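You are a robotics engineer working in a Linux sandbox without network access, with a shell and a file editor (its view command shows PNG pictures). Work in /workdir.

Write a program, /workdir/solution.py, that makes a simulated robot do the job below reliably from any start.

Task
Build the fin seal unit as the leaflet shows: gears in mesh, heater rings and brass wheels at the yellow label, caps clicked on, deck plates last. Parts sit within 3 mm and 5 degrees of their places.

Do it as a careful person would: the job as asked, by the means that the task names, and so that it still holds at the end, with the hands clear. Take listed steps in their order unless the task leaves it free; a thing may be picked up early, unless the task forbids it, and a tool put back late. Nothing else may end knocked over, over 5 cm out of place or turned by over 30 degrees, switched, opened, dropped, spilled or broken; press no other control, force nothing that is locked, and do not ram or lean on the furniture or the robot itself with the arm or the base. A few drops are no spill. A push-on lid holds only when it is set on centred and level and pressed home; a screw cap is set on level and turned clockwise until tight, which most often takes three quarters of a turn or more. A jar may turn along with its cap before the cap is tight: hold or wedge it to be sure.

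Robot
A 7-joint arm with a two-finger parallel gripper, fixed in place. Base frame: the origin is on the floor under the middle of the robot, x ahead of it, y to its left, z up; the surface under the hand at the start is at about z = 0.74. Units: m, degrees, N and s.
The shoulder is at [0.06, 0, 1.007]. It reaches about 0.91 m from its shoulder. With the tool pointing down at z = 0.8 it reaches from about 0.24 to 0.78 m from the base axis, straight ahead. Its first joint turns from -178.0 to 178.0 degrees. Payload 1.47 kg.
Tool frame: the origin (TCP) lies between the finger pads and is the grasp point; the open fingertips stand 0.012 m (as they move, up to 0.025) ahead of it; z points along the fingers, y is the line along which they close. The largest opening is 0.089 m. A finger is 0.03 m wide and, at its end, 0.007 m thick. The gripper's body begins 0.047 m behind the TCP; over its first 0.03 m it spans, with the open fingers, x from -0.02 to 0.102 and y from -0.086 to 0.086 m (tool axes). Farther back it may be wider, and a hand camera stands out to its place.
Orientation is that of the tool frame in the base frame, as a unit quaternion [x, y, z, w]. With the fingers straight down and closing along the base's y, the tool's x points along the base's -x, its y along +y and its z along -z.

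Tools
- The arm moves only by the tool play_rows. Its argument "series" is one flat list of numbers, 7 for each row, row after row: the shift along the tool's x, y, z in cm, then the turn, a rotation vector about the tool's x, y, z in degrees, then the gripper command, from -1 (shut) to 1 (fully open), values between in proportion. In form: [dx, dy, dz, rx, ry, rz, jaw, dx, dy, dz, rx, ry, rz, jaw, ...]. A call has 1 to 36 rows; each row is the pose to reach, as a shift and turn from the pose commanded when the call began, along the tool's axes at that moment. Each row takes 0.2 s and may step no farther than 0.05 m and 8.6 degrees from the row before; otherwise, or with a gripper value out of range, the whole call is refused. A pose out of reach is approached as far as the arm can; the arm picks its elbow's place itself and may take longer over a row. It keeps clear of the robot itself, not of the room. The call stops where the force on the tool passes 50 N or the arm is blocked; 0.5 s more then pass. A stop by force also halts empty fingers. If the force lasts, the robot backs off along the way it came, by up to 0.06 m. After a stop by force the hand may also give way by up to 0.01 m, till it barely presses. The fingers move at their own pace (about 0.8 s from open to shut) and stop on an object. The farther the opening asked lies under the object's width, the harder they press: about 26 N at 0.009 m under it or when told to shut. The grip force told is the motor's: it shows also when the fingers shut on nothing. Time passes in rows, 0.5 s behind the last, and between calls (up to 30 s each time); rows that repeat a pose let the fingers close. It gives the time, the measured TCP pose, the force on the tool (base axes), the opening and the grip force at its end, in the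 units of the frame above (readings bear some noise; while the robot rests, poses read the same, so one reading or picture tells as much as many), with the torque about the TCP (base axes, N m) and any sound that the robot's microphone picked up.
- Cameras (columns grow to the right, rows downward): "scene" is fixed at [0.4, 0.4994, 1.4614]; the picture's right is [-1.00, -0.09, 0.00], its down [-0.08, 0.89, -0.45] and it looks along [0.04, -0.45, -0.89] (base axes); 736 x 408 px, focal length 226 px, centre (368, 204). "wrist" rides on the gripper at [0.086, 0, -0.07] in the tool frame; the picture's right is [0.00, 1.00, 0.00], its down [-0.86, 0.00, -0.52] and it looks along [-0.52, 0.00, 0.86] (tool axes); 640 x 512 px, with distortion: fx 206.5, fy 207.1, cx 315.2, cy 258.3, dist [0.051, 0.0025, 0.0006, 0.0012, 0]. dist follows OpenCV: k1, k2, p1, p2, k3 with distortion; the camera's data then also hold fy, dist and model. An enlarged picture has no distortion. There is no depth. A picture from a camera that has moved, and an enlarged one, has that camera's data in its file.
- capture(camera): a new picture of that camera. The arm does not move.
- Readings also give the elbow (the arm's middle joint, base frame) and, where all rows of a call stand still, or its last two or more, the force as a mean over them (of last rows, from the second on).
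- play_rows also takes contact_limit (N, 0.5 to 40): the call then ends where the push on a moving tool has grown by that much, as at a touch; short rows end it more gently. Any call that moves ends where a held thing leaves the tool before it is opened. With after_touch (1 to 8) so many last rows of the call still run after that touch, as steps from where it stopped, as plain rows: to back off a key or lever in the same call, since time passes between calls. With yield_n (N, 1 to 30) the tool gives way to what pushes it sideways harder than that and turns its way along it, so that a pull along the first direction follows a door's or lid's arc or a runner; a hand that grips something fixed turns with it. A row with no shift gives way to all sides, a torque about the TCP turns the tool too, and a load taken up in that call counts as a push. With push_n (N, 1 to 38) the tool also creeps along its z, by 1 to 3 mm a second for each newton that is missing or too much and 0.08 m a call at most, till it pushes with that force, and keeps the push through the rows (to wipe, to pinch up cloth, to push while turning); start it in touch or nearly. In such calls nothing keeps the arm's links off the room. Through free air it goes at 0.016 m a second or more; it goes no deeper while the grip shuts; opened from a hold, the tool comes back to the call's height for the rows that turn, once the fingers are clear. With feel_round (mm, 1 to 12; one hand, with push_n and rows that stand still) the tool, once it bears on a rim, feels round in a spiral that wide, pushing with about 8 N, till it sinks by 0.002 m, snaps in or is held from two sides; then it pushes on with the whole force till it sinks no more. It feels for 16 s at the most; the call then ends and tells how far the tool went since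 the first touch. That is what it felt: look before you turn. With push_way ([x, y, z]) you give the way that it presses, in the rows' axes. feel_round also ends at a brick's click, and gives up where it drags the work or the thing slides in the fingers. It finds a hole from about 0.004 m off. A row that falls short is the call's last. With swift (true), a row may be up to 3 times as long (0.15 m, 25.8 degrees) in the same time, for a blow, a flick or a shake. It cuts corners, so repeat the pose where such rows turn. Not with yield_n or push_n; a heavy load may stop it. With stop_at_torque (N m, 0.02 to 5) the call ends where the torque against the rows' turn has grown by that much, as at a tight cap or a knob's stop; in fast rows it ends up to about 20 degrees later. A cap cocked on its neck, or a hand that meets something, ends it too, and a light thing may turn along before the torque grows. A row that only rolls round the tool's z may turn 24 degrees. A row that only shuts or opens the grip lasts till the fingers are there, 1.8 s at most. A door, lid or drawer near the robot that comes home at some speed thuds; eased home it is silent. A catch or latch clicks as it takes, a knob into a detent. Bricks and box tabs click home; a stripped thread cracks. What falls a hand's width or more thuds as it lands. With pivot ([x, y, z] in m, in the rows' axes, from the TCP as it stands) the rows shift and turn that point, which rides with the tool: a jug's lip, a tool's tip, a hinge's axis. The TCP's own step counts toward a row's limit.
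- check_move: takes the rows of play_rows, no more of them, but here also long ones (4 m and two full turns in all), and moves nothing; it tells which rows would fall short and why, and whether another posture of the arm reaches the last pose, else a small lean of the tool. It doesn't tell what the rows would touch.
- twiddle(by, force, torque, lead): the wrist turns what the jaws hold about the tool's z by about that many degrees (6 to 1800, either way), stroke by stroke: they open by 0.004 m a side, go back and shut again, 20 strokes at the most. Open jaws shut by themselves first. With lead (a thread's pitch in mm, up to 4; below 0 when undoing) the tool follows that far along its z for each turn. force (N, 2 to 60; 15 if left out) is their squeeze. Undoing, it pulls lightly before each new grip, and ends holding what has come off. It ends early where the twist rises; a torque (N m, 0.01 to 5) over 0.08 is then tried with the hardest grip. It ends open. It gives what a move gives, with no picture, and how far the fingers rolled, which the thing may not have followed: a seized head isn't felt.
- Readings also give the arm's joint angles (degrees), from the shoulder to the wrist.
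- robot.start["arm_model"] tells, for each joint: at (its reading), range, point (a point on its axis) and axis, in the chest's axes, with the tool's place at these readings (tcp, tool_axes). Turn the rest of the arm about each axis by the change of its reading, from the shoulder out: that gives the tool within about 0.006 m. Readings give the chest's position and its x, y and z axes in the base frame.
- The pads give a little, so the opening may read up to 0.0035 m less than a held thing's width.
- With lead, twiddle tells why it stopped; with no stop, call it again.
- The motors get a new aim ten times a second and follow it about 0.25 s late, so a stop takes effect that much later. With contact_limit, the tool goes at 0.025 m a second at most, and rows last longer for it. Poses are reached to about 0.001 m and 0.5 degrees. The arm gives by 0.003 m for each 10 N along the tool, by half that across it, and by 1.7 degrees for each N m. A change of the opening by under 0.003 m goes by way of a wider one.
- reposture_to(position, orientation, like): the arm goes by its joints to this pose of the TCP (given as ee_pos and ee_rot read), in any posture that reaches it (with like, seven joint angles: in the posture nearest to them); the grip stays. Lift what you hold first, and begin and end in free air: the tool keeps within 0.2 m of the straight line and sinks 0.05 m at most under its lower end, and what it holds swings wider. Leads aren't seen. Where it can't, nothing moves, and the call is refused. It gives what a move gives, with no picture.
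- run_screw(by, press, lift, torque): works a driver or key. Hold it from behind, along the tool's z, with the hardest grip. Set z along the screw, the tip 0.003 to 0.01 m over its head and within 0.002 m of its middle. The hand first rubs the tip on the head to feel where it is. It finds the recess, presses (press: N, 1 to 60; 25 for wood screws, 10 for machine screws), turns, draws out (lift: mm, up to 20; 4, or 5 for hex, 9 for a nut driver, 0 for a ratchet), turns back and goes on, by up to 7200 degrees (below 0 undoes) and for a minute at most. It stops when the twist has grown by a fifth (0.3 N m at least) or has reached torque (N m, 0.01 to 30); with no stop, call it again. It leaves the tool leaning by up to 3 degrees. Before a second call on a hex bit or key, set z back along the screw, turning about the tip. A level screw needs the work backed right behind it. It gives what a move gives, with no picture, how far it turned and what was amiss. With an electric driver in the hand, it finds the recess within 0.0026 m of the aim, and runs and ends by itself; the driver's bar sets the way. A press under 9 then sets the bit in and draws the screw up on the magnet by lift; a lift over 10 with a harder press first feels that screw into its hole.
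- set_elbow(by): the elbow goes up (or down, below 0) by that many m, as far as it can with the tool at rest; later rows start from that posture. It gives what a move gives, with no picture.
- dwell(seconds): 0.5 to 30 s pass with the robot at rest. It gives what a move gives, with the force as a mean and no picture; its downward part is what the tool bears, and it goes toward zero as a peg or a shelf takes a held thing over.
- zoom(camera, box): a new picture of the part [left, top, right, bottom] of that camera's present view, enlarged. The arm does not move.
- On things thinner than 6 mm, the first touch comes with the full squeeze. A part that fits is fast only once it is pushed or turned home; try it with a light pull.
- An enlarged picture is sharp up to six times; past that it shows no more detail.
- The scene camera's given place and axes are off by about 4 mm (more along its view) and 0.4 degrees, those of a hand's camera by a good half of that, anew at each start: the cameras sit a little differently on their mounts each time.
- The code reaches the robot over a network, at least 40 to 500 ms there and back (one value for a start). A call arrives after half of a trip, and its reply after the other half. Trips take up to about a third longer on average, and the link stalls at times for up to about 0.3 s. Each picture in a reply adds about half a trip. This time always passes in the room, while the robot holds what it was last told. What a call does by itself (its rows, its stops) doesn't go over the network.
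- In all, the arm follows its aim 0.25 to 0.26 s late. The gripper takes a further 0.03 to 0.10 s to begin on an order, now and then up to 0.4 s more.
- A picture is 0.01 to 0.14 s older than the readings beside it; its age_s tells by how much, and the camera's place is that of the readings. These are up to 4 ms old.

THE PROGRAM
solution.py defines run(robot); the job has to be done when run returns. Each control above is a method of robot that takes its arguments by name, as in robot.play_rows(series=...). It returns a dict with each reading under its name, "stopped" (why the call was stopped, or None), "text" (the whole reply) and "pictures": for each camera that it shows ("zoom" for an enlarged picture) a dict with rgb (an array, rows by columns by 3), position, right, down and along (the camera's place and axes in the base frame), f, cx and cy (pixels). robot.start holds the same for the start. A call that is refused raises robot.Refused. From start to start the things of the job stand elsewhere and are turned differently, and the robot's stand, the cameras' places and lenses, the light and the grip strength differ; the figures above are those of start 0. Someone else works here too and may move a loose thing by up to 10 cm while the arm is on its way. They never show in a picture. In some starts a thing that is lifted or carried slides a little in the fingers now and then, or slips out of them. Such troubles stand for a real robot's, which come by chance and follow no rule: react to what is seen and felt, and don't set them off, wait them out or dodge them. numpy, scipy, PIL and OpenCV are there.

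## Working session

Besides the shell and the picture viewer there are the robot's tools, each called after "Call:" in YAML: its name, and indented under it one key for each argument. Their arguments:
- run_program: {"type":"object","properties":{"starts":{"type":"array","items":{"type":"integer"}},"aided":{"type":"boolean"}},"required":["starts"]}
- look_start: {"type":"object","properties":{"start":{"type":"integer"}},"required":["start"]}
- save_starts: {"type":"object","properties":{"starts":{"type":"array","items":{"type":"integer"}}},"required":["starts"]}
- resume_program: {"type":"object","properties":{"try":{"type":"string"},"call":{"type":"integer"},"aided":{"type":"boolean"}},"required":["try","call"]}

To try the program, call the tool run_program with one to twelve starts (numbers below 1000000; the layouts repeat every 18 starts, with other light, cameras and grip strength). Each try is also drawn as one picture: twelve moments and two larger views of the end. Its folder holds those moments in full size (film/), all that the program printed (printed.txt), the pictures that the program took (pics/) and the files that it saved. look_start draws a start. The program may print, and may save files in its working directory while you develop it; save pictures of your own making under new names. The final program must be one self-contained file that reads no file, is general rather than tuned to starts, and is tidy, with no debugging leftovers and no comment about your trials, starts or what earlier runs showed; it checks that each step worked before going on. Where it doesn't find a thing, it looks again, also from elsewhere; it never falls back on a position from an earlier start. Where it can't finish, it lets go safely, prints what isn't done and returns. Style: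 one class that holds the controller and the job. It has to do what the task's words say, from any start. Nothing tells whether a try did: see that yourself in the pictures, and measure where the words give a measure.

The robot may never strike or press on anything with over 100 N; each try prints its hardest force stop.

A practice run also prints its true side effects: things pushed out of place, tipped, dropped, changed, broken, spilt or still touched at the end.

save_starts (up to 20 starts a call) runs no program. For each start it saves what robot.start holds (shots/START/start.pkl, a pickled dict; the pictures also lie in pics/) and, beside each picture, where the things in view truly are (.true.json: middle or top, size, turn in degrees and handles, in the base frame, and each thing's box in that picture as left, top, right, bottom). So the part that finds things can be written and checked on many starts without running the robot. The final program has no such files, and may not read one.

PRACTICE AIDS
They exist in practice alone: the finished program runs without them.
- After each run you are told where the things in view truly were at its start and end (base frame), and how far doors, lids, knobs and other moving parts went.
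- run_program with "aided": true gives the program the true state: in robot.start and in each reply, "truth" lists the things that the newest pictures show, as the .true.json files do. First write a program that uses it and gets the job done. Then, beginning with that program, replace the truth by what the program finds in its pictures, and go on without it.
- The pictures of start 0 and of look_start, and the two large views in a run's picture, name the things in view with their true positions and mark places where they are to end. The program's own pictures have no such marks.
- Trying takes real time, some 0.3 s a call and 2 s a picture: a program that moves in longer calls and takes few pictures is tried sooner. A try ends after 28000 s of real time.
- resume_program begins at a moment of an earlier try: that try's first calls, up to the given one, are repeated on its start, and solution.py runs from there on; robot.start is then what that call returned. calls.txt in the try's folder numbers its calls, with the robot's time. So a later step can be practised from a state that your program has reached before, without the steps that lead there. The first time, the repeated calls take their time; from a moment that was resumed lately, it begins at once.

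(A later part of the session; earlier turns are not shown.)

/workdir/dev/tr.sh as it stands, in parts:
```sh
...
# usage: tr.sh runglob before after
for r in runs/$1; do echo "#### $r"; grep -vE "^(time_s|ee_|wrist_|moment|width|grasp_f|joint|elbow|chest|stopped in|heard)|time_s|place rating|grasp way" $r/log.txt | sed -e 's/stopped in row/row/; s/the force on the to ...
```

```bash
cd /workdir && cat > dev/lg.sh <<'E'
#!/bin/bash
# usage: lg.sh run t0 t1 [width]
grep -vE "^(time_s|ee_|wrist_|moment|width|grasp_f|joint|elbow|chest|stopped in|heard)|time_s|place rating|grasp way|finger room" runs/$1/log.txt | awk -v a=$2 -v b=$3 '{t=substr($1,2)+0; if (t>=a && t<=b) print}' | sed -e 's/stopped in row/row/; s/the force on the tool changed.*tool got/touch/; s/; the commanded pose is now the measured one//' | awk '!($3=="lying" && $(NF-7)+0<0.25 && $(NF-7)!~/\[/ && 0)' | cut -c1-${4:-150}
E
chmod +x dev/lg.sh; grep -n TROUBLE runs/018_start1017/log.txt | cut -c1-60; dev/lg.sh 018_start1017 300 1130 | grep -vE "posture|sight" | head -90
```

```text
23:[95s p14] TROUBLE dropped on purpose
49:[168s p25] TROUBLE the steel gear does not lie as it was 
61:[218s p31] TROUBLE dropped on purpose
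130:[808s p83] TROUBLE the steel gear could not be set uprig
218:[1243s p127] TROUBLE dropped on purpose
225:[1316s p136] TROUBLE it found no way there; nothing move
227:[1318s p136] TROUBLE it found no way there; nothing move
229:[1320s p136] TROUBLE it found no way there; nothing move
231:[1322s p136] TROUBLE it found no way there; nothing move
[300s p45] lying steel gear 0.85025704 0.661 0.514 [793.2    6.87 765.95] lean 178.476 True
[300s p45] pinch 1511 -100.161 room 2.801 width 0.054 turn 66.668 x,y up [20.   -0.39] lean after 118.528
[322s p45] at stray [-1.4  -0.58 -0.1 ] [-15.2, 65.8, 22.0, 50.5, -0.7, 60.2, -73.4]
[324s p46] gripped 0.054 22.7 [-0.2, 0.2, 0.3] [0.0, -0.03, -0.01] [-1.62 -0.8   0.56]
[341s p46]    stopped: row 5: touch heard None F [0.3, 0.1, -0.8] [573.5 379.2 776.4] [18.9, 53.0, 10.2, 74.6, 29.2, 64.0, 62.4]
[341s p46] put down [567.93 386.43 763.87] lean 123.528 left [-1.8   0.85 -1.78] [18.9, 53.0, 10.2, 74.6, 29.2, 64.0, 62.4]
[360s p51] lying steel gear 0.8665842 0.755 0.553 [557.57 400.09 749.24] lean 179.177 True
[360s p51] pinch 1600 -49.09 room 3.5 width 0.054 turn -164.556 x,y up [-30.    -0.71] lean after 84.589
[389s p51] at stray [0.13 1.59 0.89] [36.5, 36.6, 5.3, 110.7, 42.8, 5.0, 123.6]
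[391s p52] gripped 0.054 22.3 [0.3, -0.9, 0.3] [-0.02, -0.04, -0.01] [-0.96  0.73  0.71]
[412s p52]    stopped: row 5: touch heard None F [0.8, 0.0, 0.0] [495.2 495.8 767.5] [13.9, 48.0, 35.6, 110.1, -174.9, 36.0, 148.7]
[412s p52] put down [504.23 506.05 766.81] lean 84.589 left [ 0.95 -1.93  0.64] [13.9, 48.0, 35.6, 110.1, -174.9, 36.0, 148.7]
[417s p53]    mend [3.1, 32.9, 46.8, 116.1, -165.0, 26.2, 143.6]
[429s p54]    mend [-102.2, -60.1, 109.3, 57.2, 54.9, 91.8, 111.6]
[446s p57] lying steel gear 0.8598558 0.746 0.497 [531.28 533.22 749.26] lean 178.991 True
[446s p57] pinch 823 -48.525 room 3.5 width 0.054 turn -156.902 x,y up [-30.     0.26] lean after 84.025
[471s p57] at stray [ 0.8   2.02 -1.65] [47.4, 48.2, 0.6, 88.9, 37.0, 19.3, 123.6]
[474s p58] gripped 0.054 22.5 [-0.4, 0.9, 0.4] [0.0, 0.01, 0.03] [ 1.06  1.8  -1.24]
[491s p58]    stopped: row 5: touch heard None F [-0.5, 1.0, -1.0] [515.5 490.3 765.1] [89.4, 56.7, -39.1, 97.6, -78.4, 28.8, 142.3]
[491s p58] put down [528.24 490.52 767.01] lean 84.025 left [0.8  1.62 1.4 ] [89.4, 56.7, -39.1, 97.6, -78.4, 28.8, 142.3]
[496s p59]    mend [93.9, 38.7, -40.6, 106.3, -76.3, 33.6, 130.0]
[505s p60]    mend [-112.5, -49.8, 134.1, 58.4, 33.5, 83.7, 118.6]
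[522s p63] lying steel gear 0.86418796 0.761 0.522 [580.47 485.88 748.92] lean 179.234 True
[522s p63] pinch 907 -48.837 room 3.5 width 0.054 turn -108.693 x,y up [-30.    -0.38] lean after 84.337
[522s p63]    mend [23.6, 50.4, 47.4, 58.2, -34.8, 83.8, -118.2]
[550s p63] at stray [1.37 1.27 1.36] [41.7, 60.4, -12.0, 61.7, 47.3, 60.9, 76.7]
[553s p64] gripped 0.054 22.8 [-0.9, -0.3, -0.6] [-0.01, 0.02, 0.02] [1.03 1.06 1.68]
[570s p64]    stopped: row 5: touch heard None F [0.2, -0.4, -0.5] [556.7 444.  766.1] [104.1, 78.7, -64.7, 104.6, -21.1, 7.3, 109.3]
[570s p64] put down [572.01 442.79 766.96] lean 84.337 left [-0.11  1.5   0.88] [104.1, 78.7, -64.7, 104.6, -21.1, 7.3, 109.3]
[574s p65]    mend [110.7, 63.3, -70.7, 112.2, -23.8, 11.1, 99.4]
[586s p66]    mend [10.4, 55.6, 59.9, 56.6, -45.4, 88.4, 151.5]
[602s p69] lying steel gear 0.868881 0.754 0.532 [617.72 439.26 749.16] lean 178.642 True
[602s p69] pinch 805 -48.189 room 3.5 width 0.054 turn 162.769 x,y up [-30.    -0.35] lean after 83.688
[620s p69] at stray [-0.58 -0.82  1.22] [22.1, 49.5, 20.0, 89.1, -60.6, 23.8, -117.1]
[623s p70] gripped 0.054 22.7 [-0.4, -0.1, 0.5] [-0.04, 0.0, -0.01] [-0.41 -0.6   1.47]
[644s p70]    stopped: row 5: touch heard None F [-0.6, 0.4, 0.4] [572.5 423.8 767.1] [110.1, 99.6, -71.5, 101.3, 54.9, 14.5, 53.1]
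[644s p70] put down [586.95 422.11 766.57] lean 83.688 left [-2.2   0.71  0.97] [110.1, 99.6, -71.5, 101.3, 54.9, 14.5, 53.1]
[649s p71]    mend [115.2, 89.1, -79.2, 108.0, 52.1, 19.8, 45.1]
[661s p72]    mend [-118.9, -49.8, 132.1, 59.5, 35.0, 83.7, 118.0]
[678s p75] lying steel gear 0.86719275 0.758 0.54 [624.42 414.62 748.83] lean 179.531 True
[678s p75] pinch 1124 -49.031 room 3.5 width 0.054 turn -160.878 x,y up [-30.   0.] lean after 84.531
[705s p75] at stray [-0.75 -0.76  2.8 ] [34.1, 44.9, 3.1, 95.4, 33.4, 13.5, 129.5]
[708s p76] gripped 0.054 22.5 [0.1, -0.6, 0.8] [0.01, -0.04, 0.03] [-0.29 -1.99  2.88]
[728s p76]    stopped: row 5: touch heard None F [-0.1, -0.4, -1.8] [494.8 495.5 768. ] [15.2, 47.1, 34.2, 110.2, -175.2, 35.6, 150.4]
[728s p76] put down [505.3  507.44 767.03] lean 84.531 left [ 1.7  -0.4   0.95] [15.2, 47.1, 34.2, 110.2, -175.2, 35.6, 150.4]
[732s p77]    mend [4.2, 32.0, 45.6, 115.8, -165.3, 25.6, 144.9]
[744s p78]    mend [-102.7, -60.3, 109.5, 56.3, 55.1, 92.0, 111.9]
[762s p81] lying steel gear 0.8641744 0.751 0.503 [539.21 538.7  748.55] lean 178.829 True
[762s p81] pinch 635 -48.329 room 3.5 width 0.054 turn -101.688 x,y up [-30.   0.] lean after 83.829
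[785s p81] at stray [-0.3   0.84  0.25] [36.4, 67.6, 7.4, 48.7, 26.1, 64.9, 81.2]
[787s p82] gripped 0.054 22.2 [0.2, -0.2, 1.6] [-0.02, 0.0, 0.02] [-0.68  0.84  0.59]
[804s p82]    stopped: row 5: touch heard None F [0.0, -0.7, 0.1] [493.2 505.6 767.5] [92.8, 56.5, -40.2, 98.6, -78.4, 28.1, 143.0]
[804s p82] put down [506.82 506.36 767.23] lean 83.829 left [-0.1  -0.79  1.13] [92.8, 56.5, -40.2, 98.6, -78.4, 28.1, 143.0]
[808s p83] TROUBLE the steel gear could not be set upright
[810s p83]    mend [97.1, 39.1, -41.5, 106.2, -75.7, 33.4, 129.8]
[819s p84]    mend [-117.1, -54.1, 132.9, 42.2, 36.4, 93.9, 119.8]
[836s p87] lying steel gear 0.86200607 0.795 0.471 [549.28 510.92 748.24] lean 177.141 True
[854s p91] lying steel gear 0.866894 0.755 0.523 [549.12 510.14 748.94] lean 178.462 True
[854s p91] pinch 899 -47.962 room 3.5 width 0.054 turn -142.79 x,y up [-30.   0.] lean after 83.462
[872s p91] at stray [-1.67 -0.85 -0.68] [34.5, 48.6, 11.3, 88.2, 30.0, 24.2, 111.5]
[874s p92] gripped 0.053 22.9 [0.5, -0.2, -0.6] [0.01, 0.01, 0.02] [-1.53 -0.4   0.28]
[894s p92]    stopped: row 5: touch heard None F [0.8, -0.4, -1.6] [494.4 496.2 768. ] [15.5, 47.1, 33.9, 110.1, -175.0, 35.6, 150.6]
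[894s p92] put down [502.98 505.96 767.  ] lean 83.462 left [-0.97 -1.38  0.96] [15.5, 47.1, 33.9, 110.1, -175.0, 35.6, 150.6]
[898s p93]    mend [3.7, 31.8, 46.1, 116.0, -165.2, 25.5, 144.8]
[910s p94]    mend [-101.7, -60.1, 109.1, 57.9, 55.1, 91.4, 111.5]
[928s p97] lying steel gear 0.8613529 0.747 0.496 [537.78 539.4  748.89] lean 179.144 True
[928s p97] pinch 662 -48.644 room 3.5 width 0.054 turn -150.602 x,y up [-30.   0.] lean after 84.144
[953s p97] at stray [-1.39  0.65 -0.46] [45.3, 49.7, 2.1, 85.7, 36.8, 22.8, 116.9]
[955s p98] gripped 0.053 22.5 [0.6, 0.3, 0.4] [0.01, 0.01, -0.03] [-1.41  0.69 -0.1 ]
[973s p98]    stopped: row 5: touch heard None F [0.8, -0.7, -0.8] [494.  506.  767.4] [91.5, 55.8, -38.3, 98.1, -78.9, 29.7, 142.2]
[973s p98] put down [506.71 506.65 766.68] lean 84.144 left [-0.02  0.38  0.72] [91.5, 55.8, -38.3, 98.1, -78.9, 29.7, 142.2]
[994s p103] lying steel gear 0.86918896 0.755 0.511 [551.87 508.94 748.98] lean 179.73 True
[994s p103] pinch 1053 -49.5 room 3.5 width 0.054 turn -103.855 x,y up [-30.    -0.27] lean after 85.0
[1018s p103] at stray [ 0.81 -0.4   0.8 ] [37.7, 60.4, 0.1, 60.8, 34.5, 60.1, 77.9]
[1020s p104] gripped 0.054 22.7 [0.8, 0.5, 0.5] [-0.02, 0.0, -0.01] [0.35 0.35 1.41]
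[1037s p104]    stopped: row 5: touch heard None F [-0.2, -0.4, -0.8] [531.8 469.  766.5] [98.2, 65.5, -54.3, 100.3, -61.0, 17.3, 135.7]
[1037s p104] put down [546.65 468.64 766.67] lean 85.0 left [-1.41 -0.07  1.14] [98.2, 65.5, -54.3, 100.3, -61.0, 17.3, 135.7]
[1042s p105]    mend [103.9, 47.7, -57.7, 108.0, -60.9, 22.6, 123.2]
[1053s p106]    mend [13.7, 54.3, 57.6, 57.6, -43.3, 87.0, 151.2]
[1069s p109] lying steel gear 0.6497363 0.317 0.528 [556.87 465.   766.81] lean 89.788 True
[1069s p109] pinch 1181 22.525 room 3.5 width 0.054 turn -43.796 x,y up [ -9.66 -15.  ] lean after 14.78
[1090s p109] at stray [ 1.33 -1.1  -1.16] [27.2, 54.5, 16.2, 70.4, 5.7, 55.0, 33.2]
[1092s p110] gripped 0.054 22.6 [-0.6, 0.3, -0.2] [-0.02, 0.02, 0.02] [ 1.45 -0.98 -1.11]
[1109s p110]    stopped: row 5: touch heard None F [0.4, 0.3, 0.0] [512.  494.4 764. ] [83.2, 69.6, -49.7, 111.3, -15.7, -52.6, 55.6]
[1109s p110] put down [517.4  500.41 747.68] lean 19.78 left [ 0.6  -0.94 -0.73] [83.2, 69.6, -49.7, 111.3, -15.7, -52.6, 55.6]
[1113s p111]    mend [88.7, 48.3, -56.9, 121.7, -30.9, -45.7, 56.2]
[1129s p113]    mend [66.4, 57.1, -44.9, 43.6, 36.1, 88.9, -55.1]
```

```bash
cd /workdir && grep -hE "TROUBLE|DROP|pinch|put down|nudge|at stray|lying.* 0\.[4-9][0-9]* \[" runs/018_start1012/log.txt | sed -e 's/ room/ r/; s/ width/ w/; s/x,y up//' | grep -v purpose | cut -c1-150
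```

```text
[149s p24] DROP steel gear False [-209.27  -20.62  140.  ] thud
[235s p36] DROP steel gear True [-82.18  19.89 140.  ] None
[337s p52] put down [ 411.91 -534.4   737.07] lean 0.0 left [ 0.37  0.53 -0.5 ] [-48.0, 38.9, -8.0, 102.9, -15.5, 22.3, 46.6]
[360s p55] DROP heater ring False [215.86 -98.65 140.  ] thud
[373s p59] lying heater ring 0.71142006 0.432 0.643 [ 491.07 -442.7   753.23] lean 27.228 True
[390s p63] lying heater ring 0.76912785 0.479 0.63 [ 490.91 -442.69  753.52] lean 34.035 True
[390s p63] pinch 455 24.463 r 3.5 w 0.035 turn 44.437  [20.  0.] lean after 10.965
[409s p63] at stray [-0.17 -0.79  0.48] [-63.2, 37.1, 16.1, 105.4, 12.5, 26.0, -60.6]
[424s p64] put down [ 420.5  -528.93  741.93] lean 9.035 left [ 0.18 -0.85  1.58] [-74.6, 44.7, 27.0, 120.1, 26.9, -31.2, -36.4]
[475s p72] put down [ 416.62 -579.56  737.67] lean 0.0 left [-0.07 -0.44  0.09] [-69.6, 45.7, 11.4, 91.5, 6.3, 26.6, -39.4]
[530s p80] DROP spacer False [-377.81  -27.48  140.  ] thud
[543s p84] lying spacer 0.72697514 0.385 0.579 [528.28 239.2  745.28] lean 3.172 False
[543s p84] lying spacer 0.7228255 0.424 0.642 [589.95 189.56 745.87] lean 0.465 False
[605s p91] DROP spacer False [-259.89   17.01  140.  ] thud
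[618s p95] lying spacer 0.7100663 0.407 0.619 [628.    93.49 745.7 ] lean 2.843 False
[687s p102] put down [ 406.26 -563.59  737.68] lean 0.0 left [ 1.32 -0.82  0.11] [-42.8, 45.0, -20.6, 93.7, 46.8, 33.1, -64.8]
[875s p127] DROP cap True [ 22.5   -6.73 140.  ] None
[889s p131] lying cap 0.7515722 0.428 0.649 [ 525.91 -233.51  745.21] lean 178.341 True
[909s p135] lying cap 0.84743726 0.489 0.588 [ 525.95 -233.91  744.96] lean 177.794 True
[909s p135] pinch 487 -111.437 r 3.5 w 0.022 turn -157.642  [-10.     1.56] lean after 126.56
[932s p135] at stray [-0.46 -0.09 -0.04] [-26.1, 23.2, -1.4, 125.7, 14.5, 23.1, 144.5]
[950s p136] put down [ 395.54 -513.73  755.06] lean 121.56 left [0.05 0.78 1.29] [-88.5, 37.7, 30.0, 114.2, -160.1, 18.7, 142.9]
[971s p141] lying cap 0.7965769 0.449 0.634 [ 399.58 -527.15  745.07] lean 178.911 True
[971s p141] pinch 515 -88.493 r 3.5 w 0.022 turn 45.418  [-0.  0.] lean after 113.911
[987s p141] at stray [-0.18 -0.57 -0.08] [-51.1, 45.7, -7.4, 84.7, 7.3, 50.0, -49.6]
[1004s p142] put down [ 408.83 -529.75  754.78] lean 113.911 left [0.77 0.06 1.65] [-105.2, 82.6, 61.4, 121.2, 6.9, -64.3, -69.0]
[1032s p147] lying cap 0.79331315 0.441 0.634 [ 417.18 -539.19  745.31] lean 177.825 True
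[1032s p147] pinch 497 -87.4 r 3.5 w 0.022 turn 71.681  [0. 0.] lean after 112.825
[1046s p147] at stray [ 0.02 -0.51 -1.02] [-72.7, 51.8, 24.0, 77.9, -22.9, 55.2, -59.6]
[1063s p148] put down [ 415.87 -524.4   754.42] lean 112.825 left [-0.38 -0.18  1.49] [-92.3, 66.9, 44.3, 121.9, 5.7, -62.4, -44.9]
[1093s p153] lying cap 0.8002332 0.449 0.625 [ 424.08 -535.04  744.65] lean 177.862 True
[1093s p153] pinch 407 -87.438 r 3.5 w 0.022 turn 70.4  [0. 0.] lean after 112.862
[1108s p153] at stray [-0.09  0.31 -0.16] [-71.2, 51.3, 22.9, 78.4, -22.0, 54.5, -58.4]
[1125s p154] put down [ 423.42 -519.2   754.19] lean 112.862 left [0.69 0.6  1.54] [-92.3, 67.4, 45.1, 122.0, 5.6, -62.5, -45.8]
[1153s p159] lying cap 0.79372716 0.459 0.608 [ 430.11 -528.77  744.93] lean 179.205 True
[1153s p159] pinch 494 -88.787 r 3.5 w 0.022 turn 139.526  [0. 0.] lean after 114.205
[1177s p159] at stray [0.11 0.1  1.16] [-72.6, 49.7, 24.8, 81.8, -23.4, 53.7, -126.4]
[1196s p160] put down [ 415.44 -548.63  754.92] lean 114.205 left [-0.26  0.07  2.24] [-108.8, 95.0, 72.0, 116.3, 8.3, -63.6, -86.3]
[1226s p165] lying cap 0.77871627 0.442 0.627 [ 426.12 -563.8   744.84] lean 178.509 True
[1226s p165] pinch 420 -88.089 r 3.5 w 0.022 turn 72.385  [0. 0.] lean after 113.509
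[1240s p165] at stray [ 0.77  0.22 -0.25] [-71.1, 57.3, 24.0, 67.5, -23.2, 59.9, -61.4]
[1257s p166] put down [ 408.08 -576.66  754.47] lean 113.509 left [-0.32  0.05  2.16] [-88.8, 65.5, 38.9, 113.4, 6.7, -56.2, -39.9]
[1284s p171] lying cap 0.7902915 0.442 0.634 [ 414.95 -586.84  745.11] lean 178.712 True
[1284s p171] pinch 404 -88.292 r 3.5 w 0.022 turn 40.142  [0. 0.] lean after 113.712
[1303s p171] at stray [-0.    0.47 -0.52] [-54.0, 59.5, -7.8, 59.8, 7.5, 61.2, -43.3]
[1320s p172] put down [ 412.25 -573.73  754.32] lean 113.712 left [-0.76  0.25  1.44] [-99.8, 77.8, 56.1, 112.6, 8.6, -58.5, -61.9]
[1347s p177] lying cap 0.88381684 0.449 0.493 [ 410.36 -570.87  748.32] lean 85.44 True
[1347s p177] pinch 185 16.072 r 3.5 w 0.022 turn -4.065  [0. 0.] lean after 20.44
[1366s p177] at stray [-0.27 -0.19 -0.22] [-49.1, 56.7, -15.6, 66.1, 15.4, 59.3, -3.4]
[1382s p178] put down [ 413.57 -577.    743.44] lean 25.44 left [0.07 0.53 1.18] [-72.0, 55.0, 17.5, 114.0, 5.7, -48.2, -17.6]
[1386s p179] TROUBLE the cap could not be set upright
[1406s p183] lying cap 0.7953071 0.527 0.668 [ 413.02 -575.12  744.85] lean 1.105 False
[1438s p185] put down [533.4   81.9  737.37] lean 0.0 left [ 0.64 -0.24 -0.2 ] [-34.0, 22.9, 37.9, 140.4, -11.3, 5.7, -28.9]
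[1513s p194] put down [ 387.84 -503.96  737.53] lean 0.0 left [ 1.4  -0.5  -0.05] [-75.8, 42.7, 23.5, 131.8, 13.6, -43.8, -22.8]
[1542s p197] DROP cap False [ 267.05 -163.28  140.  ] thud
[1555s p201] lying cap 0.8762536 0.617 0.665 [ 412.49 -575.09  744.25] lean 0.82 False
[1555s p201] lying cap 0.82788515 0.55 0.661 [ 419.99 -486.06  744.65] lean 0.732 False
[1637s p208] put down [708.   208.97 737.67] lean 0.0 left [1.01 0.26 0.1 ] [-6.5, 49.0, 27.1, 92.1, -24.8, 26.0, -8.1]
[1659s p211] DROP cap True [-90.88   6.03 140.  ] thud
[1676s p215] lying cap 0.74015605 0.455 0.572 [607.13 -50.96 745.35] lean 178.004 True
[1694s p219] lying cap 0.8709584 0.516 0.582 [606.72 -50.8  744.65] lean 178.328 True
[1694s p219] pinch 448 -88.576 r 3.5 w 0.022 turn 91.262  [0.   1.18] lean after 113.817
[1710s p219] at stray [-0.06  0.42 -0.25] [-4.2, 30.6, -0.3, 111.1, 0.4, 37.3, -91.5]
[1727s p220] put down [637.89 133.65 754.73] lean 113.817 left [-0.54 -0.27  2.05] [-24.4, 64.3, 42.0, 130.2, 3.2, -68.2, -41.1]
[1755s p225] lying cap 0.8879014 0.49 0.471 [632.45 138.92 748.49] lean 85.242 True
[1755s p225] pinch 204 14.074 r 3.5 w 0.022 turn 0.332  [-10.   0.] lean after 20.242
[1775s p225] at stray [-0.04  0.32  0.73] [20.6, 47.2, -9.4, 80.6, 7.5, 62.9, -4.6]
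[1791s p226] put down [660.53 146.22 742.71] lean 15.242 left [0.03 0.27 2.49] [1.3, 49.8, 14.6, 127.5, 3.8, -56.3, -12.9]
[1813s p231] lying cap 0.8576682 0.558 0.599 [659.54 145.86 744.58] lean 1.689 False
[1890s p238] DROP cap False [130.61 -18.04 140.  ] thud
[1904s p242] lying cap 0.8388088 0.569 0.658 [ 604.25 -399.25  744.46] lean 0.819 False
```

```bash
cd /workdir && grep -nE "TROUBLE|DROP|==" runs/018_start1016/log.txt | cut -c1-90 | tail -22; t=$(grep "DROP deck" runs/018_start1016/log.txt | sed 's/^\[\([0-9]*\)s.*/\1/'); dev/lg.sh 018_start1016 $t 3000 160 | grep -vE "posture|mend" | head -60
```

```text
247:[758s p105] == Slot(name='brass wheel', xy=(0.045, 0.025), z=0.05, turn=0)
256:[781s p107] DROP brass wheel True [ 82.67  12.5  140.  ] None
257:[781s p107] TROUBLE dropped on purpose
285:[916s p126] == Slot(name='green wheel', xy=(-0.045, -0.025), z=0.05, turn=0)
301:[950s p131] == Slot(name='green wheel', xy=(-0.045, 0.025), z=0.05, turn=0)
318:[984s p136] == Slot(name='cap', xy=(0.045, -0.025), z=0.063, turn=0)
342:[1036s p141] == Slot(name='cap', xy=(0.045, 0.025), z=0.063, turn=0)
362:[1084s p146] DROP cap True [ 45.2   24.48 140.  ] None
363:[1084s p146] TROUBLE dropped on purpose
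395:[1232s p165] == Slot(name='cap', xy=(-0.045, -0.025), z=0.063, turn=0)
415:[1266s p170] == Slot(name='cap', xy=(-0.045, 0.025), z=0.063, turn=0)
435:[1319s p175] DROP cap False [126.52  28.07 140.  ] thud
436:[1319s p175] TROUBLE dropped on purpose
457:[1377s p184] == Slot(name='deck plate', xy=(0.0, 0.028059999999999998), z=0.08, turn=0
477:[1478s p192] DROP deck plate False [-246.64   47.62  140.  ] None
478:[1478s p192] TROUBLE dropped on purpose
501:[1576s p205] == Slot(name='deck plate', xy=(0.0, -0.028059999999999998), z=0.08, turn=
525:[1597s p207] TROUBLE the deck plate slipped out of the fingers
552:[1667s p213] TROUBLE the deck plate slipped out of the fingers
563:[1719s p219] TROUBLE the fingers met something beside the deck plate
576:[1772s p225] TROUBLE the fingers met something beside the deck plate
585:[1894s p240] TROUBLE the deck plate is not between the fingers
[1478s p192] DROP deck plate False [-246.64   47.62  140.  ] None
[1478s p192] TROUBLE dropped on purpose
[1493s p196] lying deck plate 0.9650446 1.012 0.664 [661.71 239.87 749.51] lean 1.053 False
[1493s p196] lying deck plate 0.37443796 -0.057 0.183 [771.06 119.72 778.54] lean 58.083 True
[1534s p200] lying deck plate 0.95598507 1.007 0.626 [440.8  -51.32 749.39] lean 0.049 False
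[1549s p201] sight [('steel', 0.63, 450, 44), ('deck ', 0.88, 440, -51)]
[1556s p202] measured deck plate 0.92 [440.44 -51.34 739.26] -99.177 moved [-0.01 -0.02  0.  ]
[1561s p202] gripped 0.012 28.0 [-0.6, -0.6, 0.9] [0.14, -0.05, -0.04] [-0.9   0.4   0.52]
[1565s p203] base 0.473 [0.6  0.25 0.  ] -0.544
[1567s p204] hold 0.693 [ 0.32  0.03 -0.01] [-0.  0.  0.] w 0.012
[1567s p204] hold 0.759 [ 0.28 -0.17 -1.95] [ 0. -1. -0.] w 0.012
[1572s p204] over [ 0.37  0.22 -0.64] [-7.5, 38.2, 6.0, 80.5, -4.0, 61.5, 87.6]
[1573s p204]   down [-0.06 -0.61  0.34] [-3.3, -1.8, 1.2] [-0.05, 0.05, 0.03]
[1576s p205] seated 0.881 [0.55 0.57 0.5 ]
[1576s p205] == Slot(name='deck plate', xy=(0.0, -0.028059999999999998), z=0.08, turn=180)
[1580s p206] sight [('steel', 0.47, 610, 323), ('deck ', 0.9, 662, 240)]
[1587s p207] measured deck plate 0.945 [661.96 239.72 739.26] -62.258 moved [ 0.24 -0.13  0.  ]
[1593s p207] gripped 0.012 27.6 [-0.8, 0.0, 0.3] [0.04, 0.07, 0.06] [ 0.36  1.05 -0.28]
[1597s p207]    stopped: row 9: the held thing left the tool heard thud F [0.8, -1.8, -0.2] [669.3 143.9 880.3] [-2.7, 36.7, 21.9, 82.5, -14.8, 63.5, 34.4]
[1597s p207] TROUBLE the deck plate slipped out of the fingers
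[1614s p211] lying deck plate 0.9603522 0.997 0.674 [672.29 191.51 749.61] lean 2.0 False
[1614s p211] lying deck plate 0.35000607 -0.041 0.175 [783.6  124.4  789.03] lean 99.166 True
[1647s p212] sight [('deck ', 0.88, 673, 192)]
[1654s p213] measured deck plate 0.916 [672.76 191.7  739.26] -38.658 moved [-0.34  0.1   0.  ]
[1661s p213] gripped 0.012 27.9 [0.2, -0.4, -0.4] [0.02, 0.01, -0.03] [-0.83  0.3  -0.08]
[1667s p213]    stopped: row 18: the held thing left the tool heard None F [0.9, -0.3, 0.1] [653.6  65.6 879.5] [22.9, 30.5, -20.4, 92.2, 11.7, 59.4, -19.4]
[1667s p213] TROUBLE the deck plate slipped out of the fingers
[1684s p217] lying deck plate 0.9325491 0.922 0.66 [646.33 150.41 749.61] lean 0.439 False
[1707s p218] sight [('deck ', 0.89, 647, 150)]
[1714s p219] measured deck plate 0.785 [646.71 150.3  739.26] -165.559 moved [ 0.06 -0.04  0.  ]
[1719s p219]    stopped: row 1: touch heard None F [-0.7, 0.6, 0.9] [650.8 132.1 790.1] [0.1, 39.0, 15.3, 93.4, -13.0, 49.2, 6.2]
[1719s p219] TROUBLE the fingers met something beside the deck plate
[1740s p223] lying deck plate 0.9422903 0.981 0.605 [646.61 150.3  749.83] lean 1.581 False
[1761s p224] sight [('deck ', 0.9, 647, 150)]
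[1768s p225] measured deck plate 0.865 [646.73 150.4  739.26] -165.565 moved [-0.04  0.06  0.  ]
[1772s p225]    stopped: row 1: touch heard None F [0.0, 0.7, 0.0] [651.8 132.8 789.6] [2.9, 38.9, 12.0, 93.1, -10.3, 49.1, 4.6]
[1772s p225] TROUBLE the fingers met something beside the deck plate
[1791s p229] lying deck plate 0.9419647 1.035 0.548 [646.25 152.66 755.73] lean 17.108 True
[1818s p233] lying deck plate 0.9423746 0.984 0.603 [646.65 150.41 750.26] lean 1.967 False
[1818s p233] nudge 86.891 [-114.68 -119.94   32.41] 210.0 0.0 [-25.   43.3   0. ]
[1846s p233] at stray [ 0.48 -0.24  0.43] [-19.9, 21.9, 28.6, 128.0, -18.4, 33.7, -98.9]
[1866s p239] lying deck plate 0.94135374 1.042 0.554 [675.81 167.97 756.21] lean 18.601 True
[1866s p239] pinch 64 23.314 room 3.5 width 0.012 turn -1.518 x,y up [ 0.  18.6] lean after 0.134
[1892s p239] at stray [ 1.97 -0.21  0.25] [16.9, 46.5, 4.3, 80.1, -25.1, 58.7, 21.4]
[1894s p240] gripped 0.0 22.5 [0.7, -1.1, -0.5] [-0.01, -0.04, 0.0] [ 1.69 -0.1   1.02]
[1894s p240] TROUBLE the deck plate is not between the fingers
```

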